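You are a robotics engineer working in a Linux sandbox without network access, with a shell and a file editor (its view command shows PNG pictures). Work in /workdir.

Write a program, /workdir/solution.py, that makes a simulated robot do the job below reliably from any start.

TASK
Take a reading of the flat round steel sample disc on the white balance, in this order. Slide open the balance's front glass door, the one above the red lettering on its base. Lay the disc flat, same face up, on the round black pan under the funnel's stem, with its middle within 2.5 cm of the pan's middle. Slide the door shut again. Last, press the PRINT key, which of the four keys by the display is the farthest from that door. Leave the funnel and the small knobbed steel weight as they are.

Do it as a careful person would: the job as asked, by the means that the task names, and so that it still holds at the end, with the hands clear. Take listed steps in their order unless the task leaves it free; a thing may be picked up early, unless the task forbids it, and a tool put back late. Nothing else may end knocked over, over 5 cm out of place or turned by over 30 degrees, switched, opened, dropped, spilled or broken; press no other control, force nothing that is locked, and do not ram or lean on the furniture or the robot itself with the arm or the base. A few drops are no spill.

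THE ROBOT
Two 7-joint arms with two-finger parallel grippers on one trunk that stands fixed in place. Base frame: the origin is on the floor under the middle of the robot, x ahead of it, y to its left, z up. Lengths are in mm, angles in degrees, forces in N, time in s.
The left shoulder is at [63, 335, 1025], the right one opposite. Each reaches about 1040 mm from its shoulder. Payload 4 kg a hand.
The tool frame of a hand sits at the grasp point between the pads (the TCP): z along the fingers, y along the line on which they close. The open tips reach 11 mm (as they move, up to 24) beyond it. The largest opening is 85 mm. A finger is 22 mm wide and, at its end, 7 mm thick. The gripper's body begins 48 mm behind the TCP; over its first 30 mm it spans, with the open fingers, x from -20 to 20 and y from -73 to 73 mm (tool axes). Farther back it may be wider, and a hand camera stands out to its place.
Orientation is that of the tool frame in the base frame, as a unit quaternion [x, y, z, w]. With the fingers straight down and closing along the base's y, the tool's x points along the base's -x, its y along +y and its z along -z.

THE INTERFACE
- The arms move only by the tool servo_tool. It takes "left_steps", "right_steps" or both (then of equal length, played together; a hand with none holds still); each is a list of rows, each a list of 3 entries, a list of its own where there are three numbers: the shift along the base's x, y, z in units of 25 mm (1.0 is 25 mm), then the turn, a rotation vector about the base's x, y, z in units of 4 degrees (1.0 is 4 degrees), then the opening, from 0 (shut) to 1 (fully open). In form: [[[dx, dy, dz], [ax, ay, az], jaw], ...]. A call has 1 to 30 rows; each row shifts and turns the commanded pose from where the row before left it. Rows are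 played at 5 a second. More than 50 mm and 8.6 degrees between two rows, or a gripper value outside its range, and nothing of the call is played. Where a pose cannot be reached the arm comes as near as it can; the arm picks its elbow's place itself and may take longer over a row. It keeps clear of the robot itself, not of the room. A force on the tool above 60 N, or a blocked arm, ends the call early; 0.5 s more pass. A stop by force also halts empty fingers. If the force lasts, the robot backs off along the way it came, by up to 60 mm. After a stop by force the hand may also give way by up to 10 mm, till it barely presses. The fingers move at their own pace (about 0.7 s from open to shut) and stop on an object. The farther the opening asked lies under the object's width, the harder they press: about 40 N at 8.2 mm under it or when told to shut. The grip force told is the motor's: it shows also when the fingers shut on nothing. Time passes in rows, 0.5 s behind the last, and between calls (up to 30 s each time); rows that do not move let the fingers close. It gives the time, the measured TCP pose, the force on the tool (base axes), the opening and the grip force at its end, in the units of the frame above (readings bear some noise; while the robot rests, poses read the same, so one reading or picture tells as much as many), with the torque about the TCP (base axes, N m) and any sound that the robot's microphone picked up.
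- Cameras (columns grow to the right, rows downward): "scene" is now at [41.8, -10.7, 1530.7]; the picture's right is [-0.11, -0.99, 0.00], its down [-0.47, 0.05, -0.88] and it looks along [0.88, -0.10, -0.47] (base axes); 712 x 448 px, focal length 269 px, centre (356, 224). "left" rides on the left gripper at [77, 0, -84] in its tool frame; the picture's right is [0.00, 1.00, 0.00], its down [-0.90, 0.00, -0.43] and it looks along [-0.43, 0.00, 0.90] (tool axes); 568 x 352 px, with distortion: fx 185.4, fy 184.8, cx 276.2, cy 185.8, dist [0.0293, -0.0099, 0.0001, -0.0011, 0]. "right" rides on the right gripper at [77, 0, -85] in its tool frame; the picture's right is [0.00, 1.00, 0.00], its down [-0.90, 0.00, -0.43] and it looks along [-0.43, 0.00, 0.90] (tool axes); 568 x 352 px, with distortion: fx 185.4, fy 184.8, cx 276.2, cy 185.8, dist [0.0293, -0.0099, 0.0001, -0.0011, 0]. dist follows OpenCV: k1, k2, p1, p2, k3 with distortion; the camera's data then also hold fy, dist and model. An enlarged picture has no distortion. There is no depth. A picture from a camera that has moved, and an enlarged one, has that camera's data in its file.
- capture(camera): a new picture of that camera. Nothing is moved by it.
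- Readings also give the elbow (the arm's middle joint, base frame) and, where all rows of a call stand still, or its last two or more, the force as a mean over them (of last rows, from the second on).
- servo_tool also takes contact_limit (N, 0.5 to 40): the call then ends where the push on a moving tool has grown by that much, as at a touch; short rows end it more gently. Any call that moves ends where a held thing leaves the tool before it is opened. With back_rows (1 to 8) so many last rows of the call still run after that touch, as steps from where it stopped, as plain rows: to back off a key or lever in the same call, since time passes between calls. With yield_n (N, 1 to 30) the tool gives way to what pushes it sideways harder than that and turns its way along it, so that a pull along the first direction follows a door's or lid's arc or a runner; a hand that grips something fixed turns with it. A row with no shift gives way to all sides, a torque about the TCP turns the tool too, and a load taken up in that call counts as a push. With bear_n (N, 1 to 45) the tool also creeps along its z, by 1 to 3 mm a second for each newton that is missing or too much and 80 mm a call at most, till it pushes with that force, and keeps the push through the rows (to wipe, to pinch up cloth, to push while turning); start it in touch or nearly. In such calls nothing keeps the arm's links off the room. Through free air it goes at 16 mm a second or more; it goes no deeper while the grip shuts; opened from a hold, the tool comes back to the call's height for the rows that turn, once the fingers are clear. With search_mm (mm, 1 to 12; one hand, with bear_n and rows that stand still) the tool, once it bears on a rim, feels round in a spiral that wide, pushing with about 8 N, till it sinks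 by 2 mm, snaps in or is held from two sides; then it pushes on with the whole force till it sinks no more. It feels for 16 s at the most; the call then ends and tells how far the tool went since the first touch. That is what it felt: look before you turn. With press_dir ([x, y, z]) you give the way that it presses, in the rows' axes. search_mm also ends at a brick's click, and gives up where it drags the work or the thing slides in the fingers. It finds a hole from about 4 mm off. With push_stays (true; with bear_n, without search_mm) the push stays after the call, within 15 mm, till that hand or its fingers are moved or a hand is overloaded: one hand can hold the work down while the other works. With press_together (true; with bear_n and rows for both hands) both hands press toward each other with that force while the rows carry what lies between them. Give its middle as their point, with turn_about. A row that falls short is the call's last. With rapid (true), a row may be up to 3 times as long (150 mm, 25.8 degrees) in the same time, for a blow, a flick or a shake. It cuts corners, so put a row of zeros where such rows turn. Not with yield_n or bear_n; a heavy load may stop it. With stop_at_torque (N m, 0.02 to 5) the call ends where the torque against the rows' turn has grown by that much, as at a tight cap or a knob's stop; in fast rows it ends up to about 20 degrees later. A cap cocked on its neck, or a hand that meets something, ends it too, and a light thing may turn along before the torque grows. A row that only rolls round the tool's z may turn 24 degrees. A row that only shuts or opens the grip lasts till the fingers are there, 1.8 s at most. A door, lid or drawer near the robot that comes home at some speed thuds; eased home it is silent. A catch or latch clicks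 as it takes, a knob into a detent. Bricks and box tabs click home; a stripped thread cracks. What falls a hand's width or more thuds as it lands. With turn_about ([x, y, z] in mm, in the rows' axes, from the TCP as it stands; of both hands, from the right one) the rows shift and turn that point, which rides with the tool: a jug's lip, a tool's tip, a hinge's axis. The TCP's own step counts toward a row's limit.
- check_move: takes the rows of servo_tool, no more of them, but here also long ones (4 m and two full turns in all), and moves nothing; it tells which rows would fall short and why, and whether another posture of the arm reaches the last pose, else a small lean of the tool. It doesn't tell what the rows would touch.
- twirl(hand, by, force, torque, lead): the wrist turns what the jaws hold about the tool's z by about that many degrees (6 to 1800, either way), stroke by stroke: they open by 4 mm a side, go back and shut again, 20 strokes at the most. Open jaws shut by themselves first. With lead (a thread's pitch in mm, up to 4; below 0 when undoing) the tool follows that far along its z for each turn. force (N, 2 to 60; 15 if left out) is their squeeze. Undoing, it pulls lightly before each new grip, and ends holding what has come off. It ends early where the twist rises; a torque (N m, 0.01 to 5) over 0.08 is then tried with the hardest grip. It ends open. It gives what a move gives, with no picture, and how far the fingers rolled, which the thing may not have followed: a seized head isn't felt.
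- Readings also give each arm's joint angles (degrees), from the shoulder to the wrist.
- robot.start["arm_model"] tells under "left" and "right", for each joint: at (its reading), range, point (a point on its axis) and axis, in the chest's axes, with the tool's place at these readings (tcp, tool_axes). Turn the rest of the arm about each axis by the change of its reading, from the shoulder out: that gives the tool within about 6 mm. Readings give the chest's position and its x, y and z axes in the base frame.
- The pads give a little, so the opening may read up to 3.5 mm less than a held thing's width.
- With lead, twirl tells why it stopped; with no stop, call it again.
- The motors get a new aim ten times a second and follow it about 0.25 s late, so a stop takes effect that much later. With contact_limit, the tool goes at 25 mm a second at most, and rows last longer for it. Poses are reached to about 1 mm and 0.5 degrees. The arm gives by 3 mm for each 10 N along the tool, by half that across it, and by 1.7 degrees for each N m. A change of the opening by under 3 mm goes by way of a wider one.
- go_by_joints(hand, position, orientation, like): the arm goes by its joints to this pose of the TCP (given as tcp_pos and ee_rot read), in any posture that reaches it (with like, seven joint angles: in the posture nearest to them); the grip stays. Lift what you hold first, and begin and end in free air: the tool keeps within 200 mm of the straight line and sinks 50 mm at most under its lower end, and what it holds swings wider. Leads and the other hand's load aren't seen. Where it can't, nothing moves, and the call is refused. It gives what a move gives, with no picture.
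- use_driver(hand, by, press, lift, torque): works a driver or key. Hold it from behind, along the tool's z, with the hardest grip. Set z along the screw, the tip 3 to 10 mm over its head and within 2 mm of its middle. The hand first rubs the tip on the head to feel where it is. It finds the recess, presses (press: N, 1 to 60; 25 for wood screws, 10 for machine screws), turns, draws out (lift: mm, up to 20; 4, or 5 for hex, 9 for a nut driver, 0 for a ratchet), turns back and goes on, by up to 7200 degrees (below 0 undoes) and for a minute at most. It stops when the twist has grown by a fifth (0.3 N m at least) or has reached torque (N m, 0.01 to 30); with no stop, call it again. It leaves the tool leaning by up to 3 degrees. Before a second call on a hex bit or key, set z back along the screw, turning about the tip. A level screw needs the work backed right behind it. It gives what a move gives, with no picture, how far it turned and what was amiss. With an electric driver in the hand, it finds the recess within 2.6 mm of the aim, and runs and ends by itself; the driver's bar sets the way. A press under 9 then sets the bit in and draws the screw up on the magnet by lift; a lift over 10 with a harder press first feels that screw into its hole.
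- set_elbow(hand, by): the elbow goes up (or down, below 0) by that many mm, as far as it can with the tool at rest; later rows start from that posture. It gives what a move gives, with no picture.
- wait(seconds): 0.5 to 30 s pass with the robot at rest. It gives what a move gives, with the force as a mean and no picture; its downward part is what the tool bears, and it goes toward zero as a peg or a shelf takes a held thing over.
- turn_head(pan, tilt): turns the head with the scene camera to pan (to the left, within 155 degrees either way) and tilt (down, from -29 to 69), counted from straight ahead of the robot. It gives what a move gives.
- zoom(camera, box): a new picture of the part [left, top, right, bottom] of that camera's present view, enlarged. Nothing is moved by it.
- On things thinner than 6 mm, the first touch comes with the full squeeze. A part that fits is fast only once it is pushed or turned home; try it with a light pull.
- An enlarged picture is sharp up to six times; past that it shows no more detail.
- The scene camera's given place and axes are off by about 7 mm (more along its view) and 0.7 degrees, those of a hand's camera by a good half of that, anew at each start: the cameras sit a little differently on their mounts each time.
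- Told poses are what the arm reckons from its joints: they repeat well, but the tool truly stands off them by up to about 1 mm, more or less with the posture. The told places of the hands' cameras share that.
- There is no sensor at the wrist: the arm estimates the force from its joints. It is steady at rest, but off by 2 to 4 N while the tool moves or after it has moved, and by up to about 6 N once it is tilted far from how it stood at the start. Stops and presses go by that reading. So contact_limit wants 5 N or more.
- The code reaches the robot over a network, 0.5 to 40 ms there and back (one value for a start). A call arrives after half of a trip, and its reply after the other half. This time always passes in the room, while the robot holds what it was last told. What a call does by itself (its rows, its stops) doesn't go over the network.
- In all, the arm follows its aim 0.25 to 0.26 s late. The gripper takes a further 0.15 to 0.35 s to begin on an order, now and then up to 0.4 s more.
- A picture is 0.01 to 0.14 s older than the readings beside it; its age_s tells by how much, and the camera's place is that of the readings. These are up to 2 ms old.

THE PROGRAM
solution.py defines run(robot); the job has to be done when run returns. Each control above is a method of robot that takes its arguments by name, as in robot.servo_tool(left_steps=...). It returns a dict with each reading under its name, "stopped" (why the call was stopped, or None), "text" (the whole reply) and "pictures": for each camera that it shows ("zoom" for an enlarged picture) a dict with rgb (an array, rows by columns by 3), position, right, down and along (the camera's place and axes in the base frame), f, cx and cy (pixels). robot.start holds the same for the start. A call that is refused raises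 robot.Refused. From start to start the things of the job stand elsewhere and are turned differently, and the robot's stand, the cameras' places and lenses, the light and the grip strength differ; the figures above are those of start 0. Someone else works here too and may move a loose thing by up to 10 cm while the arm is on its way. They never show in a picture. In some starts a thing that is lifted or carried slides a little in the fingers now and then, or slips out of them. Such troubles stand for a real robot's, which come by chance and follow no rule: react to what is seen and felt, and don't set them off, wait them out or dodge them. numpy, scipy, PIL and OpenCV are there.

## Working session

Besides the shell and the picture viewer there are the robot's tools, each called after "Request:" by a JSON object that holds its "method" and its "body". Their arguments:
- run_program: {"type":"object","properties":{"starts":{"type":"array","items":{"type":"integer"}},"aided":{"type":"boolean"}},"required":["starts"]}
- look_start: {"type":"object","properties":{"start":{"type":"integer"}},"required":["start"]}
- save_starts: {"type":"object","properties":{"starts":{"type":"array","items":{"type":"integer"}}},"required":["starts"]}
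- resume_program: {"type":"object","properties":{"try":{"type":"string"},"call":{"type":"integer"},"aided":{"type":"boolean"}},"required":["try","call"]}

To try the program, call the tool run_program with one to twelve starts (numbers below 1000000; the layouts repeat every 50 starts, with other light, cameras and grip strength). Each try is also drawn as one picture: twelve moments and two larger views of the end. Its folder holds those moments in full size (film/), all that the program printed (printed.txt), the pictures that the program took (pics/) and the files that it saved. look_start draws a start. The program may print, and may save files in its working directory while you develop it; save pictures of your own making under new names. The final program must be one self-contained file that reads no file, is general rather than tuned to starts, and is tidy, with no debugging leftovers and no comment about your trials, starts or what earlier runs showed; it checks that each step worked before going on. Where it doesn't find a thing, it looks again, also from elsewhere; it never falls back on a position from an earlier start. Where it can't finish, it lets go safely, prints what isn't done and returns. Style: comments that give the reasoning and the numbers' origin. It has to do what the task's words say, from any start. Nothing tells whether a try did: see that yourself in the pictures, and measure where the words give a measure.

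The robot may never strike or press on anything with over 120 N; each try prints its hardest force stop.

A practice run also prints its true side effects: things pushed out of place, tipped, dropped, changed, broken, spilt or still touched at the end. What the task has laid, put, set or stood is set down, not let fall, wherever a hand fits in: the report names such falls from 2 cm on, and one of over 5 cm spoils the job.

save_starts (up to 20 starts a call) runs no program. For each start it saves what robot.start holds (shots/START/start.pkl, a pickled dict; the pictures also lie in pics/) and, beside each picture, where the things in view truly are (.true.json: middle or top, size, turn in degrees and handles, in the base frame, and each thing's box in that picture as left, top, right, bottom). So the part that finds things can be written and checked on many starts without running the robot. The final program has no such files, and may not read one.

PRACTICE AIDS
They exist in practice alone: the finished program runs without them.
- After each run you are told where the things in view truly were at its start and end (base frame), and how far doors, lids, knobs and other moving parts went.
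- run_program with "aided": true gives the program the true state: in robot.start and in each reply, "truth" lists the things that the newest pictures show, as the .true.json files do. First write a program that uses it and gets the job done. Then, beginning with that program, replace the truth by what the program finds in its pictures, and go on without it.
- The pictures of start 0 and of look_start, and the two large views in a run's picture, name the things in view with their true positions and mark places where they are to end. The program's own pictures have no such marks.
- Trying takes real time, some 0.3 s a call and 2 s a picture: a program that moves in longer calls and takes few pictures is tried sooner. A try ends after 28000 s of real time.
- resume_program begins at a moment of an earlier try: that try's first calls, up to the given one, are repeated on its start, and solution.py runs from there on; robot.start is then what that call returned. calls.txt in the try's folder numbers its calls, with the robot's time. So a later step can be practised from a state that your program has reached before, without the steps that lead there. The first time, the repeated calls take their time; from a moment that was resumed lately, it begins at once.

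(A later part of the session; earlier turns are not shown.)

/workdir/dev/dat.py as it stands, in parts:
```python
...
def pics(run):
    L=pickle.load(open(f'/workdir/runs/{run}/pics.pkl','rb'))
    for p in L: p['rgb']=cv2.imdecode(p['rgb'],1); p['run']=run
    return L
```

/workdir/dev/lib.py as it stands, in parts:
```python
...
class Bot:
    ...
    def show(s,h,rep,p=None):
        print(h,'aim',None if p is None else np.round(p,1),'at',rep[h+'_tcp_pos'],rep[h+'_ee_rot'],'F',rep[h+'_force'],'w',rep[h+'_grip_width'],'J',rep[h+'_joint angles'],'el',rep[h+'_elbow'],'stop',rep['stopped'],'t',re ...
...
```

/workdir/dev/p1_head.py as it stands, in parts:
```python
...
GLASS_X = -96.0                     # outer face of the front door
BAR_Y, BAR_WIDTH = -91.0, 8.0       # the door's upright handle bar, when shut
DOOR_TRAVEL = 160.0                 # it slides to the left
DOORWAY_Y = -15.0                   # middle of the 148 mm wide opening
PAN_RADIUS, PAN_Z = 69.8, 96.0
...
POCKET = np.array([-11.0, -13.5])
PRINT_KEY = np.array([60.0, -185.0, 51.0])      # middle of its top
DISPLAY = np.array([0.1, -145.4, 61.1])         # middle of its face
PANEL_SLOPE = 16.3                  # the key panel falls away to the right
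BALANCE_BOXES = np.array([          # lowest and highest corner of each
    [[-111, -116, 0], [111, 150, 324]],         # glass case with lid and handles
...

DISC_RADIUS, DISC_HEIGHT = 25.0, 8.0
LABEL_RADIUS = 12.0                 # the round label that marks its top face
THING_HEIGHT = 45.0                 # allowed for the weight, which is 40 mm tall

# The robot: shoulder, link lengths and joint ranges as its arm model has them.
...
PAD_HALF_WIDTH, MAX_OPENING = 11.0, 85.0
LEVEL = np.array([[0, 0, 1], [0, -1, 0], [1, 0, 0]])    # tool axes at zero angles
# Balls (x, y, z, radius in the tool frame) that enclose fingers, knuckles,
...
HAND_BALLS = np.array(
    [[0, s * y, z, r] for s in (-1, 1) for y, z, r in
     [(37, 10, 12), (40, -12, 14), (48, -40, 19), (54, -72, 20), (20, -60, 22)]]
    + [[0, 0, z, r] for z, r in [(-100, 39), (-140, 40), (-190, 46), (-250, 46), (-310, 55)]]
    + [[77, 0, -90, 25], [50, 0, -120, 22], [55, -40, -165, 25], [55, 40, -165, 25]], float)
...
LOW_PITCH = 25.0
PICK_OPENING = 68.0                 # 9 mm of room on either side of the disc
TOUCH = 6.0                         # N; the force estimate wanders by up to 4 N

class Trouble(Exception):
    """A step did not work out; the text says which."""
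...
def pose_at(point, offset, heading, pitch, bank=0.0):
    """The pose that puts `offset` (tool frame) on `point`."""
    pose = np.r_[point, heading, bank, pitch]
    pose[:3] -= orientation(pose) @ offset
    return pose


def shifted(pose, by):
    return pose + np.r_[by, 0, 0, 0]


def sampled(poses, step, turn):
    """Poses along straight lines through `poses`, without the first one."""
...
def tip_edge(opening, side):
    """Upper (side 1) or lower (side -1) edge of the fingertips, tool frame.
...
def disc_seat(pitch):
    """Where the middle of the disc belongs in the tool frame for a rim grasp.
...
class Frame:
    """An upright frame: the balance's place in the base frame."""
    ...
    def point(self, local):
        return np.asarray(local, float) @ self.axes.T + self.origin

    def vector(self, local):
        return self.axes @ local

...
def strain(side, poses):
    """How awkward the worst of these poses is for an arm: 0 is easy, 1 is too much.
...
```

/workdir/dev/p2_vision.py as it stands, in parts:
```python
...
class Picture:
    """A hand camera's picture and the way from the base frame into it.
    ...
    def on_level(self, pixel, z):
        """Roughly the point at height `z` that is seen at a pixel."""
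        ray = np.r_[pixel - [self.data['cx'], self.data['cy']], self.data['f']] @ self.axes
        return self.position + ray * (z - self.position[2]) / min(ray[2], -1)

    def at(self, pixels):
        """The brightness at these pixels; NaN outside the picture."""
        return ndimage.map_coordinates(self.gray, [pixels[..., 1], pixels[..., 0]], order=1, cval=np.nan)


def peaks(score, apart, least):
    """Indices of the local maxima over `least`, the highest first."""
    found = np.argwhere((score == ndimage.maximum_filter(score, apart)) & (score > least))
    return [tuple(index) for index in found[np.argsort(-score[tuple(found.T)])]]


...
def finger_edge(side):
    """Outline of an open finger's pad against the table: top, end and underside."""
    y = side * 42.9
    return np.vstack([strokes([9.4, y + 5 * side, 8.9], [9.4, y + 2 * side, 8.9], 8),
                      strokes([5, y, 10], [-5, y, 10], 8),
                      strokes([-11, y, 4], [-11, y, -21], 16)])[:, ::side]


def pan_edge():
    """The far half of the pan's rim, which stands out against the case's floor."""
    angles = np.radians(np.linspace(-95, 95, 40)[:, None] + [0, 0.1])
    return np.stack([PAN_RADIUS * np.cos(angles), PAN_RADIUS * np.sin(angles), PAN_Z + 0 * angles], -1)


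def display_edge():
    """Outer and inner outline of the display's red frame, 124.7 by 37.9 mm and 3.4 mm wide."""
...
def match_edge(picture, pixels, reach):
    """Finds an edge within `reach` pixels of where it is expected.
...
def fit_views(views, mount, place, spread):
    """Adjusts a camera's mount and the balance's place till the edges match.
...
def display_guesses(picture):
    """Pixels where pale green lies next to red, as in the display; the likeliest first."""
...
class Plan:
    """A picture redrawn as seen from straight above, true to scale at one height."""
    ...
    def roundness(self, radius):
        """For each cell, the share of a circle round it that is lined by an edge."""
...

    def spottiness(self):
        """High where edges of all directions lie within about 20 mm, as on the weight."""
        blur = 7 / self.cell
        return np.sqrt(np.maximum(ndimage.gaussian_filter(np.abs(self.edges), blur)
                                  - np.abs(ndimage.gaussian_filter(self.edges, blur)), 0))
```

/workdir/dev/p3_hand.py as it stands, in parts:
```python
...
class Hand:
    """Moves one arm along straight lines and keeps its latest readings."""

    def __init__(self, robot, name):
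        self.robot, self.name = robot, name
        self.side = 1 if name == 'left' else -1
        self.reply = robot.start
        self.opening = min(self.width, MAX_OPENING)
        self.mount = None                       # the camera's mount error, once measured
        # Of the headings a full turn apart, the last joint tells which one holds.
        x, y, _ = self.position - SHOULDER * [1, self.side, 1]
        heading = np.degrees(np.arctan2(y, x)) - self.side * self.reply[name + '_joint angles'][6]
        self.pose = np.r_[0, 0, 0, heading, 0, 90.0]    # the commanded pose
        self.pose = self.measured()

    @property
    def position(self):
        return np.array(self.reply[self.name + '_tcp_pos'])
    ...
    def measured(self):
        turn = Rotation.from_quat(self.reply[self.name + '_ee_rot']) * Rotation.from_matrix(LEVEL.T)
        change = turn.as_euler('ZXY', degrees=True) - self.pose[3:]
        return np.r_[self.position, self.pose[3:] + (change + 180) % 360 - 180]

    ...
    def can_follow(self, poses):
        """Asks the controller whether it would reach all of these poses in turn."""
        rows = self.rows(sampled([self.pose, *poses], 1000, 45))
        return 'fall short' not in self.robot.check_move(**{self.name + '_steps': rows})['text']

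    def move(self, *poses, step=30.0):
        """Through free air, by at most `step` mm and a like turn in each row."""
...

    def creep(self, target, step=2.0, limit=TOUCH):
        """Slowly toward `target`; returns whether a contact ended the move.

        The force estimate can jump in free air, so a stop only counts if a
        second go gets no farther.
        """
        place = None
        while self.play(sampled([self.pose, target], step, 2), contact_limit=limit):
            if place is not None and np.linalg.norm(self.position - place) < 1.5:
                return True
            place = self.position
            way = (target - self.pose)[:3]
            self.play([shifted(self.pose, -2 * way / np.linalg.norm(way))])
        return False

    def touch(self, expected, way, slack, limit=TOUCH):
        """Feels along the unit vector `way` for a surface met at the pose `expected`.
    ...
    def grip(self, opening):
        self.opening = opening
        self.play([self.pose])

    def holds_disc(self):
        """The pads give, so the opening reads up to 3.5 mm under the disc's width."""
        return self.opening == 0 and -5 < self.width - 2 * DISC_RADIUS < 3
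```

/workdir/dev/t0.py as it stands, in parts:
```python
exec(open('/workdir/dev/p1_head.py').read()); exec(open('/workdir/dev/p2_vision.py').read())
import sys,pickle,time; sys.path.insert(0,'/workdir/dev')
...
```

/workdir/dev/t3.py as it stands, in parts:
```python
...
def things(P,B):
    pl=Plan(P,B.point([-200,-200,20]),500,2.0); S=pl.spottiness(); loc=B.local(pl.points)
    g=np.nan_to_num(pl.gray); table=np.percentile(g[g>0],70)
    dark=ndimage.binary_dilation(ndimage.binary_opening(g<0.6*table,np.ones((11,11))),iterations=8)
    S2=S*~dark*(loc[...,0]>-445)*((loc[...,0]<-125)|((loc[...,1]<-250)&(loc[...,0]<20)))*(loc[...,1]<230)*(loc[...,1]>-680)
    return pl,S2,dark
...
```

```bash
cd /workdir; python - <<'E'
s=open('dev/p1_head.py').read()
a=s.index("BALANCE_BOXES = "); b=s.index("DISC_RADIUS, DISC_HEIGHT")
s=s[:a]+'''KEEP_OUT = np.array([               # lowest and highest corner of each box
    [[-111, -116, 0], [111, 150, 324]],         # glass case with lid and handles
    [[-105, -231, 0], [105, 157, 75]],          # base with key panel
    [[-111, 150, 72], [-92, 275, 305]],         # where the open door stands out
    [[-195, 245, 0], [-90, 340, 45]],           # its mains plug
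    [[-290, 370, 0], [100, 720, 225]],          # the control pendant to its left
    [[-40, -1050, 0], [400, -595, 510]]])       # the cabinet to its right
TABLE_EDGE_X = -442.0
BENCH_HEIGHT = 900.0                # a usual one; only a first guess

'''+s[b:]
s=s.replace('''THING_HEIGHT = 45.0                 # allowed for the weight, which is 40 mm tall
''','''THING_RADIUS, THING_HEIGHT = 12.0, 45.0     # allowed for the weight: 22 by 40 mm
''')
s=s.replace('''LEVEL = np.array(''','''READY_JOINTS = [44, 3, 11, 74, 0, 101, -33]     # upright, elbow able to swing outward
MOUNT_SPREAD = [3, 3, 6, 0.35, 0.35, 0.35]      # a hand camera's error: mm, then degrees
LEVEL = np.array(''')
open('dev/p1_head.py','w').write(s)

s=open('dev/p2_vision.py').read()
a=s.index("    def spottiness(self)")
s=s[:a]+'''    def spots(self, where):
        """Points of the cells `where` that have edges of all directions close by.

        The weight's reflections score about twice the limit, stains on the table half of it.
        """
        edges, blur = self.edges * where, 7 / self.cell
        score = ndimage.gaussian_filter(np.abs(edges), blur) - np.abs(ndimage.gaussian_filter(edges, blur))
        return [self.points[index] for index in peaks(score, int(40 / self.cell), 0.035 ** 2)]


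def locate_disc(picture, expected, reach):
    """The disc's middle within `reach` of where it is expected, and how well its label shows.

    Returns None and 0 unless most of a rim of the right size is seen there.
    """
    to_top = np.array([0, 0, DISC_HEIGHT / 2])
    plan = Plan(picture, expected + to_top, reach + DISC_RADIUS + 3, 0.5)
    rim, label = plan.roundness(DISC_RADIUS - 0.4), plan.roundness(LABEL_RADIUS)   # the rim is chamfered
    best = np.unravel_index((rim + label / 2).argmax(), rim.shape)
    return (plan.points[best] - to_top, label[best]) if rim[best] > 0.65 else (None, 0)
'''
open('dev/p2_vision.py','w').write(s)

s=open('dev/p3_hand.py').read()
s=s.replace('''    """Moves one arm along straight lines and keeps its latest readings."""''','''    """Moves one arm along straight lines, keeps its readings and works its camera."""''')
s=s.replace('''        self.mount = None                       # the camera's mount error, once measured
''','''        self.mount, self.calibrated = np.zeros(6), False
''')
s=s.replace('''        self.pose = self.measured()

    @property
    def position''','''        self.pose = self.first_pose = self.measured()
        self.first_picture = Picture(robot.start['pictures'][name], self.mount)

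    @property
    def position''')
s=s.replace('''    def creep(self''','''    def get_ready(self):
        """Points straight down in front of the robot, in a posture that keeps off its head."""
        pose = np.array([340, 140 * self.side, 1200, 0, 0, 90.0])
        self.move(pose)
        if np.abs(np.subtract(self.reply[self.name + '_joint angles'], READY_JOINTS)).max() > 15:
            self.reply = self.robot.go_by_joints(
                hand=self.name, position=pose[:3].tolist(), like=READY_JOINTS,
                orientation=Rotation.from_matrix(orientation(pose)).as_quat().tolist())
            self.pose = self.measured()

    def creep(self''')
s+='''
    def capture(self):
        return Picture(self.robot.capture(camera=self.name)['pictures'][self.name], self.mount)

    def zoom(self, points, margin):
        """An enlarged picture of these points, with `margin` pixels round them."""
        # The camera rides on the tool, so its first picture tells where they show.
        points = from_tool(self.first_pose, to_tool(self.pose, np.reshape(points, (-1, 3))))
        pixels = self.first_picture.pixels(points, self.mount)
        size = np.array(self.first_picture.gray.shape[::-1])
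        low = np.clip(pixels.min(axis=0) - margin, 0, size - 60)
        high = np.clip(pixels.max(axis=0) + margin, low + 60, size)
        reply = self.robot.zoom(camera=self.name, box=[int(edge) for edge in (*low, *high)])
        return Picture(reply['pictures']['zoom'], self.mount)

    def see_disc(self, expected, reach):
        """Looks closely for the disc within `reach` of a point; returns as locate_disc does."""
        corners = expected + (reach + DISC_RADIUS) * np.array([[1, 1, 0], [1, -1, 0], [-1, 1, 0], [-1, -1, 0]])
        return locate_disc(self.zoom(corners, 4), expected, reach)
'''
open('dev/p3_hand.py','w').write(s)

s=open('dev/p1_head.py').read()
s=s.replace('''def shifted(pose, by):''','''def from_tool(pose, points):
    return points @ orientation(pose).T + pose[:3]


def to_tool(pose, points):
    return (points - pose[:3]) @ orientation(pose)


def shifted(pose, by):''')
open('dev/p1_head.py','w').write(s)
E
cat > dev/p4_job.py <<'E'


# ---------------------------------------------------------------- the job

class Job:
    def __init__(self, robot):
        self.left, self.right = Hand(robot, 'left'), Hand(robot, 'right')
        self.hand = self.right          # the one at work; the other is parked
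        self.loader = self.right        # the one that works the door and the pan
        self.balance = None
        self.bar_y = BAR_Y              # where the door's handle is now
        self.disc = None                # its middle, as last seen or felt
        self.face_up = True
        self.things = []                # (middle, radius) of other loose things on the table

    # ---- getting about

    @staticmethod
    def parked(hand):
        """Beside the robot and above all that stands on the table."""
        return np.array([300, 570 * hand.side, 1210, 0, 0, 85.0])

    @staticmethod
    def lookout(hand):
        """Close to where the hands start, tilted so that the camera sees the table."""
        return np.array([370, 190 * hand.side, 1190, 0, 0, 42.0])

    def hub(self):
        """In front of the door and clear of everything, with bare table behind the fingers."""
        return self.balance.pose([-200, -40, 190], pitch=40)

    def clearance(self, poses):
        """The least gap between the hand and anything that stands on the table."""
        poses = np.atleast_2d(poses)
        balls = poses[:, None, :3] + HAND_BALLS[:, :3] @ orientation(poses).transpose(0, 2, 1)
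        local = self.balance.local(balls)
        gaps = [np.linalg.norm(local - np.clip(local, *box), axis=-1) for box in KEEP_OUT]
        for middle, radius in self.things:
            aside = np.linalg.norm((balls - middle)[..., :2], axis=-1) - radius
            gaps.append(np.hypot(np.maximum(aside, 0), np.maximum(local[..., 2] - THING_HEIGHT, 0)))
        return (np.array(gaps) - HAND_BALLS[:, 3]).min()

    def route_cost(self, hand, poses):
        """Awkward postures and tight spots both count; 1 or more is a poor choice."""
        poses = sampled([poses[0], *poses], 20, 10)
        gap = self.clearance(poses)
        return strain(hand.side, poses) + (np.inf if gap < 6 else max(0, 25 - gap) / 40)

    def route_to(self, target):
        """Straight to `target` if that is clear and in reach, else by a detour; or None."""
        hand = self.hand
        needed = min(15, self.clearance([hand.pose, target]) - 3)
        back = self.balance.vector([-80, 0, 60])
        for route in ([target], [self.hub(), target], [self.lookout(hand), target],
                      [shifted(hand.pose, back), shifted(target, back), target]):
            if self.clearance(sampled([hand.pose, *route], 15, 5)) >= needed and hand.can_follow(route):
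                return route
        return None

    def travel(self, target):
        route = self.route_to(target)
        if route is None:
            raise Trouble(f'there is no clear way for the {self.hand.name} hand')
        self.hand.move(*route)

    def use(self, hand):
        """Parks the hand at work and brings in the other one."""
        if hand is not self.hand:
            self.travel(self.lookout(self.hand))
            self.hand.move(self.parked(self.hand))
            self.hand = hand
            hand.get_ready()
            hand.move(self.lookout(hand))
        if not hand.calibrated:
            self.calibrate()

    def back_off(self):
        """Draws the hand straight out of the case or off the door, then up from the table."""
        hand, balance = self.hand, self.balance
        x, y, z = balance.local(hand.pose[:3])
        if x > -135 and -231 < y < 275 and z > 60:
            hand.move(balance.pose([x - 35, y, z + 6], pitch=hand.pose[5]), step=6)
            hand.move(balance.pose([min(x - 35, -150), y, z + 16], pitch=hand.pose[5]), step=15)
        elif z < 100:
            hand.move(shifted(hand.pose, [0, 0, 100 - z]), step=15)

    # ---- looking

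    def find_balance(self):
        """Picks out the display by its colours and confirms it by its frame."""
        hand = self.hand
        for change in ([0, 0, 0, 0, 0, 0], [-30, -200, 30, 0, 0, -5], [-30, 180, 30, 0, 0, -5]):
            hand.move(self.lookout(hand) + change)
            picture = hand.capture()
            for pixel in display_guesses(picture)[:3]:
                middle = picture.on_level(pixel, BENCH_HEIGHT + DISPLAY[2])
                places = [np.r_[middle - Frame([0, 0, 0, yaw]).point(DISPLAY), yaw] for yaw in range(-18, 19, 6)]
                edges = [Frame(place).point(display_edge()) for place in places]
                close = hand.zoom(edges, 35)
                best = np.argmax([match_edge(close, close.pixels(edge), 60)[2] for edge in edges])
                _, place, share = fit_views([(close, display_edge(), True)], hand.mount, places[best],
                                            np.r_[np.divide(MOUNT_SPREAD, 100), 50, 50, 30, 10])
                if share > 0.8:
                    self.balance = Frame(place)
                    return
        raise Trouble('the balance was not found')

    def calibrate(self):
        """Measures the camera's mount on the hand's own fingers and on the balance.

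        With the first hand, this also refines the balance's place.
        """
        hand, balance = self.hand, self.balance
        first = not (self.left.calibrated or self.right.calibrated)
        for change in ([0, 0, 0], [-30, 25, 10], [-20, -25, 30]):
            views = []
            if first:
                self.travel(shifted(balance.pose([-190, -190, 170], pitch=40), change))
                views.append((hand.zoom(balance.point(display_edge()), 15), display_edge(), True))
            self.travel(shifted(self.hub(), change))
            views.append((hand.zoom(balance.point(pan_edge()), 30), pan_edge(), True))
            fingers = [from_tool(hand.measured(), finger_edge(side)) for side in (-1, 1)]
            picture = hand.zoom(fingers, 25)
            views += [(picture, finger, False) for finger in fingers]
            spread = [15, 15, 15, 3] if first else [0.5, 0.5, 0.5, 0.1]
            mount, place, share = fit_views(views, np.zeros(6), np.r_[balance.origin, balance.yaw],
                                            np.r_[MOUNT_SPREAD, spread])
            if share > 0.6:
                hand.mount, hand.calibrated = mount, True
                if first:
                    self.balance = Frame(place)
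                return
        raise Trouble(f'the {hand.name} camera could not make out the fingers and the balance')

    def bare_table(self, picture, points):
        """Which points the camera sees against the table, with no finger or box in the way."""
        eye, balance = picture.position, self.balance

        def crossing(z):
            return balance.local(eye + (points - eye) * (balance.origin[2] + z - eye[2]) / (points - eye)[..., 2:])

        bare = (crossing(0)[..., 0] > TABLE_EDGE_X + 8) & (crossing(0)[..., 0] < 100)
        for z in np.linspace(0, min(320, balance.local(eye)[2] - 20), 12):
            local = crossing(z)
            for low, high in KEEP_OUT:
                bare &= ((local < low - 10) | (local > high + 10)).any(axis=-1)
        # Where the line of sight passes the upper side of the open fingers.
        eye, sight = to_tool(self.hand.pose, eye), (points - eye) @ orientation(self.hand.pose)
        _, y, z = np.moveaxis(eye + sight * (PAD_HALF_WIDTH - eye[0]) / np.minimum(sight[..., :1], -1), -1, 0)
        return bare & ((z > 16) | ((z > -30) & (np.abs(y) < 27)) | (np.abs(y) > 85 - 1.5 * z))

    def look_over(self, aim):
        """Looks down on the table round `aim`, notes what stands there; returns whether the disc is seen."""
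        hand, balance = self.hand, self.balance
        options = []
        for pitch in (90, 75, 60, 45):
            # This puts the aim amid the part of the picture that the fingers leave free.
            pose = pose_at(np.r_[aim[:2], balance.origin[2]], [27, 0, 290], balance.yaw, pitch)
            pose[0] = max(pose[0], 330)                         # off the robot's head
            pose[1] = hand.side * max(hand.side * pose[1], -65)     # the wide lens sees the rest
            options.append((max(self.route_cost(hand, [pose]), 0.4) - pitch / 100, pose))
        routes = (self.route_to(pose) for cost, pose in sorted(options, key=lambda option: option[0]) if cost < 2)
        route = next(filter(None, routes), None)
        if route is None:
            return False
        hand.move(*route)
        hand.grip(MAX_OPENING)
        picture = hand.capture()

        plan = Plan(picture, balance.point([-200, -200, DISC_HEIGHT]), 550, 2.0)
        near_bare = ndimage.binary_dilation(self.bare_table(picture, plan.points), iterations=5)
        disc = None
        for index in peaks(plan.roundness(DISC_RADIUS) * near_bare, 21, 0.45)[:3]:
            disc, label = hand.see_disc(plan.points[index] - [0, 0, DISC_HEIGHT / 2], 20)
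            if disc is not None:
                self.disc, self.face_up = disc, label > 0.3
                break

        # The weight shows most at its shoulder and knob, about 28 mm up.
        plan = Plan(picture, balance.point([-200, -200, 28]), 550, 2.0)
        eye = picture.position
        bare = self.bare_table(picture, plan.points) & ~np.isnan(plan.gray)
        self.things = [(middle, radius) for middle, radius in self.things
                       if not self.bare_table(picture, middle) or np.isnan(picture.at(picture.pixels(middle[None])))]
        if disc is not None:
            behind = eye + (plan.points - eye) * (disc - eye)[2] / (plan.points - eye)[..., 2:]
            bare &= np.linalg.norm(behind - disc, axis=-1) > DISC_RADIUS + 9
        for middle in plan.spots(bare):
            slant = np.linalg.norm((middle - eye)[:2]) / (eye - middle)[2]
            self.things.append((middle, THING_RADIUS + 12 * slant))
        return disc is not None

    def look_at_pan(self):
        """Returns whether the disc lies on the pan. It is measured against the pan's own rim."""
        hand, balance = self.hand, self.balance
        self.travel(balance.pose([-150, DOORWAY_Y, 150]))
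        whole_pan = balance.point(np.vstack([pan_edge(), pan_edge() * [-1, 1, 1]]))
        picture = hand.zoom(whole_pan, 12)
        _, place, _ = fit_views([(picture, pan_edge(), True)], hand.mount, np.r_[balance.origin, balance.yaw],
                                np.r_[np.divide(MOUNT_SPREAD, 100), 3, 3, 0.1, 0.1])
        disc, label = locate_disc(picture, Frame(place).point([0, 0, PAN_Z + DISC_HEIGHT / 2]), PAN_RADIUS)
        if disc is not None:
            self.disc, self.face_up = balance.point(Frame(place).local(disc)), label > 0.3
        return disc is not None

    def find_disc(self):
        """Looks where the disc was last, then all over the table, then with the other hand."""
        balance = self.balance
        aims = [balance.point([x, y, 0]) for x, y in ((-240, -100), (-220, -400), (-280, 130), (-60, -420))]
        if self.disc is not None:
            if balance.local(self.disc)[2] > 60 and self.look_at_pan():
                return
            aims.insert(0, self.disc)
        for hand in (self.hand, self.left if self.hand is self.right else self.right):
            self.use(hand)
            for aim in aims:
                if self.look_over(aim):
                    # What stands round the disc is best seen from right above it.
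                    if np.linalg.norm((self.disc - aim)[:2]) > 130:
                        self.look_over(self.disc)
                    return
            if self.look_at_pan():
                return
        raise Trouble('the disc was not found')

    # ---- the balance and its door

    def survey(self):
        self.left.move(self.parked(self.left))
        self.right.get_ready()
        self.find_balance()
        self.calibrate()
        # The right arm comes in from the side, with its wrist well bent. Only
        # where that is a stretch for it is the left one the better choice.
        work = [self.balance.pose(point) for point in ([-45, DOORWAY_Y, 115], [-170, DOORWAY_Y, 20],
                                                       [-120, BAR_Y, 160], [-120, BAR_Y + DOOR_TRAVEL, 160])]
        if strain(self.right.side, work) > max(0.9, strain(self.left.side, work)):
            self.loader = self.left

    def slide_door(self, end):
        """Straddles the handle bar loosely and pushes it to the stop at y = `end`."""
        self.use(self.loader)
        hand, balance = self.hand, self.balance
        opening = 24.0
        play = (opening - BAR_WIDTH) / 2
        sign = 1 if end > BAR_Y else -1
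        inward, way = balance.vector([1, 0, 0]), balance.vector([0, sign, 0])
        on_glass = balance.pose([GLASS_X, self.bar_y, 160], tip_edge(opening, 1))
        self.travel(shifted(on_glass, -45 * inward))
        hand.grip(opening)
        hand.move(shifted(on_glass, -22 * inward))
        # The bar stands out 14 mm: a finger that lands on it stops that much early.
        deeper = hand.touch(on_glass, inward, slack=5)
        if deeper is None or abs(deeper) > 5:
            raise Trouble('the door glass is not where it was seen')
        hand.move(shifted(hand.pose, -3.5 * inward))
        at_stop = shifted(hand.pose, (abs(end - self.bar_y) + play) * way)
        stuck = (abs(end - self.bar_y) > 12
                 and hand.creep(shifted(at_stop, -12 * way), step=5, limit=2 * TOUCH))
        farther = None if stuck else hand.touch(at_stop, way, slack=5, limit=8)
        if farther is None or abs(farther) > 6:
            if stuck or farther is not None:
                self.bar_y = balance.local(hand.position)[1] - sign * play
            raise Trouble('the door did not come to its stop')
        # Both touches are surer than the pictures were.
        self.bar_y = end
        balance.origin += deeper * inward + farther * way
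        hand.move(shifted(hand.pose, -(play - 1) * way))
        self.back_off()

    # ---- the disc

    def grasp_pose(self, disc, heading, pitch):
        return pose_at(disc, disc_seat(pitch), self.balance.yaw + heading, pitch)

    def carry_route(self, grasp, goal):
        """From over `grasp` to over `goal`, round the balance's base and as low as is clear."""
        start, end = self.balance.local([grasp[:3], goal[:3]])
        corner = shifted(grasp, self.balance.vector([min(0, end[0] - start[0]), 0, 0]))
        for lift in (15, THING_HEIGHT + 20):
            route = [shifted(pose, [0, 0, lift]) for pose in (grasp, corner, goal)]
            if self.clearance(sampled(route, 15, 5)) > min(15, self.clearance([grasp, goal])):
                break
        return route

    def set_down_pose(self, hand, pitch):
        """Where `hand` best lays the disc for a low grasp by the loader: (cost, pose)."""
        options = []
        for x, y in itertools.product((-165, -190, -215), (0, 50, -50)):
            spot = self.balance.point([x, DOORWAY_Y + y, DISC_HEIGHT / 2])
            if np.linalg.norm(spot - self.disc) > 25:
                low = self.grasp_pose(spot, 0, LOW_PITCH)
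                later = self.route_cost(self.loader, [shifted(low, HOVER), low])
                for heading in (0, -30, 30, -60, 60):
                    pose = self.grasp_pose(spot, heading, pitch)
                    now = self.route_cost(hand, [shifted(pose, HOVER), pose])
                    options.append((max(now, later) + abs(y) / 1000, pose))
        return min(options, key=lambda option: option[0])

    def plan_pick(self):
        """Chooses hand, grasp, carrying route and (if it needs one) a set-down pose.

        Only a low grasp fits through the door. Where the robot's trunk or the
        weight is in the way of that, the disc is first moved, by any grasp, to
        a spot in front of the door.
        """
        doorstep = self.balance.point([-165, DOORWAY_Y, DISC_HEIGHT / 2])
        plans = []
        for hand, pitch in itertools.product((self.right, self.left), (LOW_PITCH, 45, 65, 90)):
            direct = hand is self.loader and pitch == LOW_PITCH
            if direct:
                extra, goal = 0.0, self.grasp_pose(doorstep, 0, pitch)
            else:
                cost, goal = self.set_down_pose(hand, pitch)
                extra = 0.5 + cost / 2 + 0.3 * (hand is not self.loader)
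            for heading in range(-120, 121, 15):
                grasp = self.grasp_pose(self.disc, heading, pitch)
                route = self.carry_route(grasp, goal)
                cost = extra + abs(heading) / 400 + self.route_cost(hand, [shifted(grasp, HOVER), grasp, *route])
                plans.append((cost, hand, grasp, route, None if direct else goal))
        for cost, hand, grasp, route, goal in sorted(plans, key=lambda plan: plan[0])[:25]:
            if cost < 3:
                self.use(hand)
                approach = self.route_to(shifted(grasp, HOVER))
                if approach and hand.can_follow([*approach, grasp, *route]):
                    hand.move(*approach)
                    return grasp, route, goal
        raise Trouble('no grasp reaches the disc')

    def pick(self, grasp):
        """From over `grasp`, takes the disc by its rim. Returns False if it is not as planned."""
        hand = self.hand
        hand.grip(PICK_OPENING)
        # Someone may move the disc, so it is seen again at each stage.
        for height, allowed in ((HOVER[2], 15), (12, 6)):
            if hand.creep(shifted(grasp, [0, 0, height]), step=5, limit=2 * TOUCH):
                return False
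            disc, _ = hand.see_disc(self.disc, allowed + 5)
            if disc is None or np.linalg.norm(disc - self.disc) > allowed:
                return False
            grasp, self.disc = shifted(grasp, disc - self.disc), disc
        # The pads swing forward as they shut, which also brings them lower.
        dip = (tip_edge(2 * DISC_RADIUS, -1) - tip_edge(PICK_OPENING, -1))[2] * np.sin(np.radians(grasp[5]))
        hand.move(shifted(grasp, [0, 0, 8]), step=10)
        lower = hand.touch(shifted(grasp, [0, 0, -1 - dip]), np.array([0, 0, -1.0]), slack=4.5)
        if lower is None or abs(lower) > 4.5:
            return False
        self.balance.origin[2] -= lower
        self.disc[2] -= lower
        hand.move(shifted(hand.pose, [0, 0, dip + 1.5]))
        disc, _ = hand.see_disc(self.disc, 10)
        if disc is None or np.linalg.norm(disc - self.disc) > 4.5:
            return False
        hand.grip(0)
        if not hand.holds_disc():
            hand.grip(PICK_OPENING)
        return hand.holds_disc()

    def carry(self, *poses, step=15.0):
        """Moves with the disc; returns whether it is still held."""
        hand = self.hand
        for pose in poses:
            try:
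                hand.move(pose, step=step)
            except Trouble:
                if hand.holds_disc():
                    raise
            self.disc = from_tool(hand.pose, disc_seat(hand.pose[5]))
            if not hand.holds_disc():
                return False
        return True

    def lay_down(self, pose):
        """Lowers the disc to `pose`, or till it bears on something, and lets go."""
        hand = self.hand
        if hand.creep(pose, step=1.5, limit=5):
            hand.play([shifted(hand.pose, [0, 0, 1.5])])
        self.disc = from_tool(hand.pose, disc_seat(hand.pose[5]))
        hand.grip(2 * DISC_RADIUS + 8)

    def put_back(self):
        """Lays the held disc on the table in front of the door."""
        self.disc = from_tool(self.hand.pose, disc_seat(self.hand.pose[5])) + [0, 0, 30]
        _, pose = self.set_down_pose(self.hand, self.hand.pose[5])
        above = np.r_[pose[:2], max(self.hand.pose[2], pose[2] + 25), pose[3:]]
        if self.carry(above, shifted(pose, [0, 0, 25])):
            self.lay_down(shifted(pose, [0, 0, -1]))

    def put_on_pan(self):
        """Carries the held disc through the doorway and lays it on the pan's front.

        In the pocket itself the block would leave no room for the left finger.
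        """
        hand, balance = self.hand, self.balance
        seat, height = disc_seat(LOW_PITCH), PAN_Z + DISC_HEIGHT / 2
        if not self.carry(balance.pose([-150, DOORWAY_Y, height + 11], seat)):
            return
        # A disc that has slid or tipped in the fingers might catch on the pan's edge.
        disc, _ = hand.see_disc(self.disc, 10)
        if disc is None or np.linalg.norm(disc - self.disc) > 5:
            return self.put_back()
        over = balance.pose([-36, DOORWAY_Y, height + 9], seat)
        if self.carry(over):
            self.lay_down(shifted(over, [0, 0, -9.5]))

    def seat_disc(self):
        """Slides the disc into the pocket with the tips of the nearly shut fingers.

        Two tips 16 mm apart keep the disc centred, with its middle 23.5 mm ahead
        of their lower edge. That edge stays 3.5 mm over the pan, above the strip.
        """
        hand, balance = self.hand, self.balance
        opening, lead = 16.0, 23.5
        edge = tip_edge(opening, -1)
        x, y, _ = balance.local(self.disc)
        hand.grip(opening)
        y = np.clip(y, DOORWAY_Y - 6, DOORWAY_Y + 6)
        hand.move(balance.pose([x - lead - 25, y, PAN_Z + 12], edge), step=15)
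        hand.move(balance.pose([x - lead - 6, y, PAN_Z + 3.5], edge), step=6)
        hand.creep(balance.pose([POCKET[0] + 1 - lead, POCKET[1] - 1, PAN_Z + 3.5], edge), limit=5)

    def load_disc(self):
        """Looks, then does whatever brings the disc nearer to the pocket, until it is there."""
        for _ in range(14):
            self.find_disc()
            x, y, z = self.balance.local(self.disc)
            if not self.face_up:
                raise Trouble('the disc lies with its label down')
            if z > PAN_Z:
                # Short of x = -15 its edge would still ride on the strip.
                if x > -14 and np.hypot(x, y) < 22:
                    return
                self.use(self.loader)
                self.seat_disc()
            else:
                grasp, route, goal = self.plan_pick()
                if self.pick(grasp) and self.carry(*route):
                    if goal is None:
                        self.put_on_pan()
                    else:
                        self.lay_down(shifted(goal, [0, 0, -1]))
            self.back_off()
        raise Trouble('the disc did not come to lie in the middle of the pan')

    # ---- the key

    def press_print(self):
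        """Presses with the lower edge of the shut fingertips, laid along the panel."""
        balance = self.balance
        slope = np.radians(PANEL_SLOPE)
        down = balance.vector([0, np.sin(slope), -np.cos(slope)])
        # Flatter approaches reach farther; turned to the left they stay off the case.
        poses = [pose_at(balance.point(PRINT_KEY), tip_edge(0, -1), balance.yaw + heading, pitch, PANEL_SLOPE)
                 for heading, pitch in ((0, 60), (0, 50), (3, 42), (6, 35), (10, 28), (14, 22))]
        hand, on_key = min(itertools.product((self.right, self.left), poses),
                           key=lambda option: strain(option[0].side, [shifted(option[1], -50 * down), option[1]]))
        self.use(hand)
        over = shifted(on_key, -45 * down)
        outside = shifted(over, balance.vector([-190, -25, 30]))
        self.travel(outside)
        hand.grip(0)
        hand.move(over, step=20)
        hand.move(shifted(on_key, -7 * down), step=10)
        clicked = False
        for depth in (4, 8, 12):        # the key goes 2 mm; the rest is the arm's give
            hand.play(sampled([hand.pose, shifted(on_key, depth * down)], 1.5, 2), contact_limit=8)
            clicked = 'click' in str(hand.reply.get('heard'))
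            if clicked:
                break
        hand.move(over, outside, step=20)
        if not clicked:
            raise Trouble('the PRINT key did not click')

    def recover(self):
        """After a failed step: the hand clear of the balance and the disc not in it."""
        if self.balance is not None:
            self.back_off()
            if self.hand.holds_disc():
                self.put_back()
                self.back_off()


def run(robot):
    job = Job(robot)
    steps = [('find the balance', job.survey),
             ('open the door', lambda: job.slide_door(BAR_Y + DOOR_TRAVEL)),
             ('lay the disc on the pan', job.load_disc),
             ('shut the door', lambda: job.slide_door(BAR_Y)),
             ('press PRINT', job.press_print)]
    failures = 0
    while steps and failures < 3:
        name, step = steps[0]
        try:
            step()
            steps.pop(0)
        except (Trouble, robot.Refused) as trouble:
            print(f'Could not {name}: {trouble}.')
            failures += 1
            try:
                job.recover()
            except (Trouble, robot.Refused) as second:
                print(f'Could not clear the hand: {second}.')
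                break
    print('Not done: ' + ', '.join(name for name, _ in steps) + '.' if steps else 'Done.')
E
python - <<'E'
s=open('/workdir/dev/p1_head.py').read()
s=s.replace("TOUCH = 6.0 ","HOVER = np.array([0, 0, 80.0])      # over a grasp, well above the weight\nTOUCH = 6.0 ")
open('/workdir/dev/p1_head.py','w').write(s)
E
cat > dev/spy.py <<'E'


# ---- DEV: logging only (no truth is used for decisions)
import pickle, traceback
class Spy:
    def __init__(s, robot):
        s.r=robot; s.start=robot.start; s.Refused=robot.Refused; s.truth={}; s.log=open('log.txt','w'); s.pics=[]; s.last=robot.start; s.n=0; s.job=None
        s.note(robot.start)
    def note(s,rep):
        for t in rep.get('truth') or []: s.truth[t['name']]=t
    def say(s,*a): print('   ',*a,file=s.log,flush=True)
    def __getattr__(s,name):
        f=getattr(s.r,name)
        def g(**kw):
            rep=f(**kw); s.note(rep); s.n+=1
            st='/'.join([x.name for x in traceback.extract_stack()[-8:-1] if x.name not in('play','run','run0','<module>','g','w','<lambda>','<genexpr>')][-3:])
            if name in('servo_tool','go_by_joints'):
                h=kw.get('hand') or ('left' if 'left_steps' in kw else 'right'); s.last=rep
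                p=rep[h+'_tcp_pos']
                if s.job and s.job.balance: p=s.job.balance.local(p).round(1).tolist()
                print(s.n,rep['clock'],st,h[0],len(kw.get(h+'_steps',[])),p,'F',rep[h+'_force'],'w',rep[h+'_grip_width'],'J',[int(x) for x in rep[h+'_joint angles']],rep.get('heard') or '',(rep['stopped'] or '')[:90],file=s.log,flush=True)
                if rep['stopped'] and 'as much as was asked' not in rep['stopped']: print(rep['clock'],'STOP',st,p,rep['stopped'][:70])
            elif name=='check_move':
                if 'fall short' in rep['text']: print(s.n,'check',st,rep['text'][:200],file=s.log,flush=True)
            elif name in('capture','zoom'):
                p=dict(list(rep['pictures'].values())[0]); p['rgb']=cv2.imencode('.png',p['rgb'])[1]
                h=getattr(s.job,kw['camera'])
                p.update(tag=st,cam=kw['camera'],kind=name,call=s.n,truth={t['name']:t for t in rep.get('truth') or []},pose=h.measured(),mount=h.mount,place=s.job.balance and np.r_[s.job.balance.origin,s.job.balance.yaw])
                s.pics.append(p); d=p['truth'].get('steel sample disc')
                print(s.n,name,st,d and (d['centre'],d['tilt']) or '',file=s.log,flush=True)
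            return rep
        return g
SPY=[]
def watch(owner,name,show):
    f=owner[name] if isinstance(owner,dict) else getattr(owner,name)
    def w(*a,**k):
        r=f(*a,**k); SPY[0].say(name,show(a,r)); return r
    if isinstance(owner,dict): owner[name]=w
    else: setattr(owner,name,w)
R1=lambda v: None if v is None else np.round(v,1).tolist()
watch(globals(),'locate_disc',lambda a,r:(R1(r[0]),'off',r[0] is not None and R1(r[0]-a[1]),'label',round(float(r[1]),2)))
watch(globals(),'fit_views',lambda a,r:(R1(r[0]),R1(r[1]),round(float(r[2]),2)))
watch(Job,'look_over',lambda a,r:(r,[(R1(a[0].balance.local(m)[:2]),round(q)) for m,q in a[0].things]))
watch(Job,'find_disc',lambda a,r:R1(a[0].balance.local(a[0].disc)))
watch(Job,'slide_door',lambda a,r:R1(a[0].balance.origin))
watch(Job,'pick',lambda a,r:(r,R1(a[0].balance.origin)))
watch(Job,'plan_pick',lambda a,r:(a[0].hand.name,R1(r[0][3:]),'lift',round(r[1][0][2]-r[0][2]),r[2] is not None and (R1(a[0].balance.local(r[2][:3])),R1(r[2][3:]))))
_init=Job.__init__
def init(s,robot): _init(s,robot); robot.job=s
Job.__init__=init
run0=run
def run(robot):
    spy=Spy(robot); SPY[:]=[spy]
    try: run0(spy)
    except Exception as e: print('EXC',repr(e)[:300]); traceback.print_exc(file=spy.log)
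    finally: pickle.dump(spy.pics,open('pics.pkl','wb'))
E
cat > dev/build.sh <<'E'
#!/bin/sh
cd /workdir; cat dev/p1_head.py dev/p2_vision.py dev/p3_hand.py dev/p4_job.py $1 > solution.py; python -c "import solution" ; rm -rf __pycache__
E
chmod +x dev/build.sh; dev/build.sh dev/spy.py
```

```text
(no output)
```

Request:
{"method": "run_program", "body": {"starts": [16,43], "aided": true}}

```text
start 16: the program ran to its end; ended at 199 s after 140 calls; force stops 0; side effects: none; picture: runs/011_start16/film.png
truly, at the start (base frame, mm): balance front door middle [542.0, 70.0, 1099.0], slid to 0.0 (shut 0.0, open 160.0); steel sample disc middle [442.0, -424.0, 914.0], turned 167.0 degrees; middle of the weighing pan top [625.0, 66.0, 1006.0], turned -90.0 degrees; balance print key middle [697.0, -105.0, 959.0], slid to -0.0 (shut 0.0, open 2.0); steel check weight middle [380.0, -403.0, 930.0], turned -90.0 degrees; balance power key middle [577.0, -105.0, 959.0], slid to -0.0 (shut 0.0, open 2.0); weighing pan middle [637.0, 79.0, 998.0], slid to 0.0 (shut 0.0, open 3.0); analytical balance middle [637.0, 42.0, 1072.0], turned -90.0 degrees; analytical balance cord middle [478.0, 302.0, 919.0]; balance data plug middle [592.0, 224.0, 941.0], turned -90.0 degrees; balance calibrate key middle [657.0, -105.0, 959.0], slid to -0.0 (shut 0.0, open 2.0); balance far door middle [734.0, 67.0, 1089.0], slid to 0.0 (shut 0.0, open 160.0); red stop button middle [437.0, 505.0, 1117.0], slid to 0.0 (shut 0.0, open 5.0); analytical balance plug middle [495.0, 370.0, 922.0], turned -90.0 degrees
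truly, at the end (base frame, mm): balance front door middle [542.0, 70.0, 1099.0], slid to 0.0 (shut 0.0, open 160.0); steel sample disc middle [627.0, 65.0, 1010.0], turned -137.0 degrees; middle of the weighing pan top [625.0, 66.0, 1006.0], turned -90.0 degrees; balance print key middle [697.0, -105.0, 959.0], slid to -0.0 (shut 0.0, open 2.0); balance power key middle [577.0, -105.0, 959.0], slid to -0.0 (shut 0.0, open 2.0); balance tare key middle [617.0, -105.0, 959.0], slid to -0.0 (shut 0.0, open 2.0); red stop button middle [437.0, 505.0, 1117.0], slid to 0.0 (shut 0.0, open 5.0); sample number dial middle [395.0, 597.0, 1050.0], turned to 0.0 degrees (shut 0.0, open 180.0); balance calibrate key middle [657.0, -105.0, 959.0], slid to -0.0 (shut 0.0, open 2.0); analytical balance middle [637.0, 42.0, 1072.0], turned -90.0 degrees; weighing pan middle [637.0, 79.0, 998.0], slid to 0.2 (shut 0.0, open 3.0); control pendant plug middle [275.0, 550.0, 922.0], turned -90.0 degrees; control pendant cord middle [297.0, 532.0, 919.0]; steel check weight middle [380.0, -403.0, 930.0], turned -90.0 degrees; balance far door middle [734.0, 67.0, 1089.0], slid to 0.0 (shut 0.0, open 160.0); control pendant middle [535.0, 612.0, 1020.0], turned -74.0 degrees
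truly, parts that move: balance front door slides from 0 (shut) to 160 (open) mm: 0 at the start, 0 to 160 on the way, 0 at the end; balance print key slides from 0 (shut) to 2 (open) mm: -0 at the start, -0 to -0 on the way, -0 at the end; balance power key slides from 0 (shut) to 2 (open) mm: -0 at the start, -0 to -0 on the way, -0 at the end; weighing pan slides from 0 (shut) to 3 (open) mm: 0 at the start, 0 to 0.3 on the way, 0.2 at the end; balance calibrate key slides from 0 (shut) to 2 (open) mm: -0 at the start, -0 to -0 on the way, -0 at the end; balance far door slides from 0 (shut) to 160 (open) mm: 0 at the start, 0 to 0 on the way, 0 at the end; red stop button slides from 0 (shut) to 5 (open) mm: 0 at the start, 0 to 0 on the way, 0 at the end; sample number dial turns from 0 (shut) to 180 (open) degrees: 0 at the start, 0 to 0 on the way, 0 at the end
75.6 STOP load_disc/carry/move [-195.1, -503.7, 87.8] stopped in row 5 (right hand): the held thing left the tool; the comma
108.8 STOP load_disc/carry/move [-215.8, -264.6, 86.2] stopped in row 18 (right hand): the held thing left the tool; the comm
Done.

start 43: the program ran to its end; ended at 174 s after 131 calls; force stops 0; side effects: none; picture: runs/011_start43/film.png
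truly, at the start (base frame, mm): balance front door middle [492.0, 170.0, 1099.0], slid to 0.0 (shut 0.0, open 160.0); steel sample disc middle [220.0, -91.0, 914.0], turned 69.0 degrees; middle of the weighing pan top [575.0, 166.0, 1006.0], turned -90.0 degrees; balance print key middle [647.0, -5.0, 959.0], slid to -0.0 (shut 0.0, open 2.0); balance power key middle [527.0, -5.0, 959.0], slid to -0.0 (shut 0.0, open 2.0); balance tare key middle [567.0, -5.0, 959.0], slid to -0.0 (shut 0.0, open 2.0); steel check weight middle [183.0, -150.0, 930.0], turned -90.0 degrees; weighing pan middle [587.0, 179.0, 998.0], slid to 0.0 (shut 0.0, open 3.0); analytical balance middle [587.0, 142.0, 1072.0], turned -90.0 degrees; balance calibrate key middle [607.0, -5.0, 959.0], slid to -0.0 (shut 0.0, open 2.0); balance data plug middle [542.0, 324.0, 941.0], turned -90.0 degrees; analytical balance cord middle [428.0, 402.0, 919.0]; balance far door middle [684.0, 167.0, 1089.0], slid to 0.0 (shut 0.0, open 160.0); red stop button middle [387.0, 605.0, 1117.0], slid to 0.0 (shut 0.0, open 5.0); analytical balance plug middle [445.0, 470.0, 922.0], turned -90.0 degrees
truly, at the end (base frame, mm): balance front door middle [492.0, 170.0, 1099.0], slid to 0.0 (shut 0.0, open 160.0); steel sample disc middle [577.0, 164.0, 1010.0], turned -35.0 degrees; middle of the weighing pan top [575.0, 166.0, 1006.0], turned -90.0 degrees; balance print key middle [647.0, -5.0, 959.0], slid to -0.0 (shut 0.0, open 2.0); balance power key middle [527.0, -5.0, 959.0], slid to -0.0 (shut 0.0, open 2.0); balance tare key middle [567.0, -5.0, 959.0], slid to -0.0 (shut 0.0, open 2.0); balance calibrate key middle [607.0, -5.0, 959.0], slid to -0.0 (shut 0.0, open 2.0); analytical balance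 middle [587.0, 142.0, 1072.0], turned -90.0 degrees; acrylic cabinet door middle [558.0, -632.0, 1163.0], turned to 0.0 degrees (shut 0.0, open 100.0); weighing pan middle [587.0, 179.0, 998.0], slid to 0.2 (shut 0.0, open 3.0); steel check weight middle [183.0, -150.0, 930.0], turned -90.0 degrees; balance far door middle [684.0, 167.0, 1089.0], slid to 0.0 (shut 0.0, open 160.0); glass vial middle [760.0, -127.0, 942.0], turned -90.0 degrees; glass vial middle [760.0, -156.0, 942.0], turned -53.0 degrees; glass vial middle [759.0, -184.0, 942.0], turned -16.0 degrees; glass vial middle [793.0, -128.0, 942.0], turned 21.0 degrees
truly, parts that move: balance front door slides from 0 (shut) to 160 (open) mm: 0 at the start, 0 to 160 on the way, 0 at the end; balance print key slides from 0 (shut) to 2 (open) mm: -0 at the start, -0 to 1.5 on the way, -0 at the end; balance power key slides from 0 (shut) to 2 (open) mm: -0 at the start, -0 to -0 on the way, -0 at the end; balance tare key slides from 0 (shut) to 2 (open) mm: -0 at the start, -0 to -0 on the way, -0 at the end; weighing pan slides from 0 (shut) to 3 (open) mm: 0 at the start, 0 to 0.3 on the way, 0.2 at the end; balance calibrate key slides from 0 (shut) to 2 (open) mm: -0 at the start, -0 to -0 on the way, -0 at the end; balance far door slides from 0 (shut) to 160 (open) mm: 0 at the start, 0 to 0 on the way, 0 at the end; red stop button slides from 0 (shut) to 5 (open) mm: 0 at the start, 0 to 0 on the way, 0 at the end
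Done.
```

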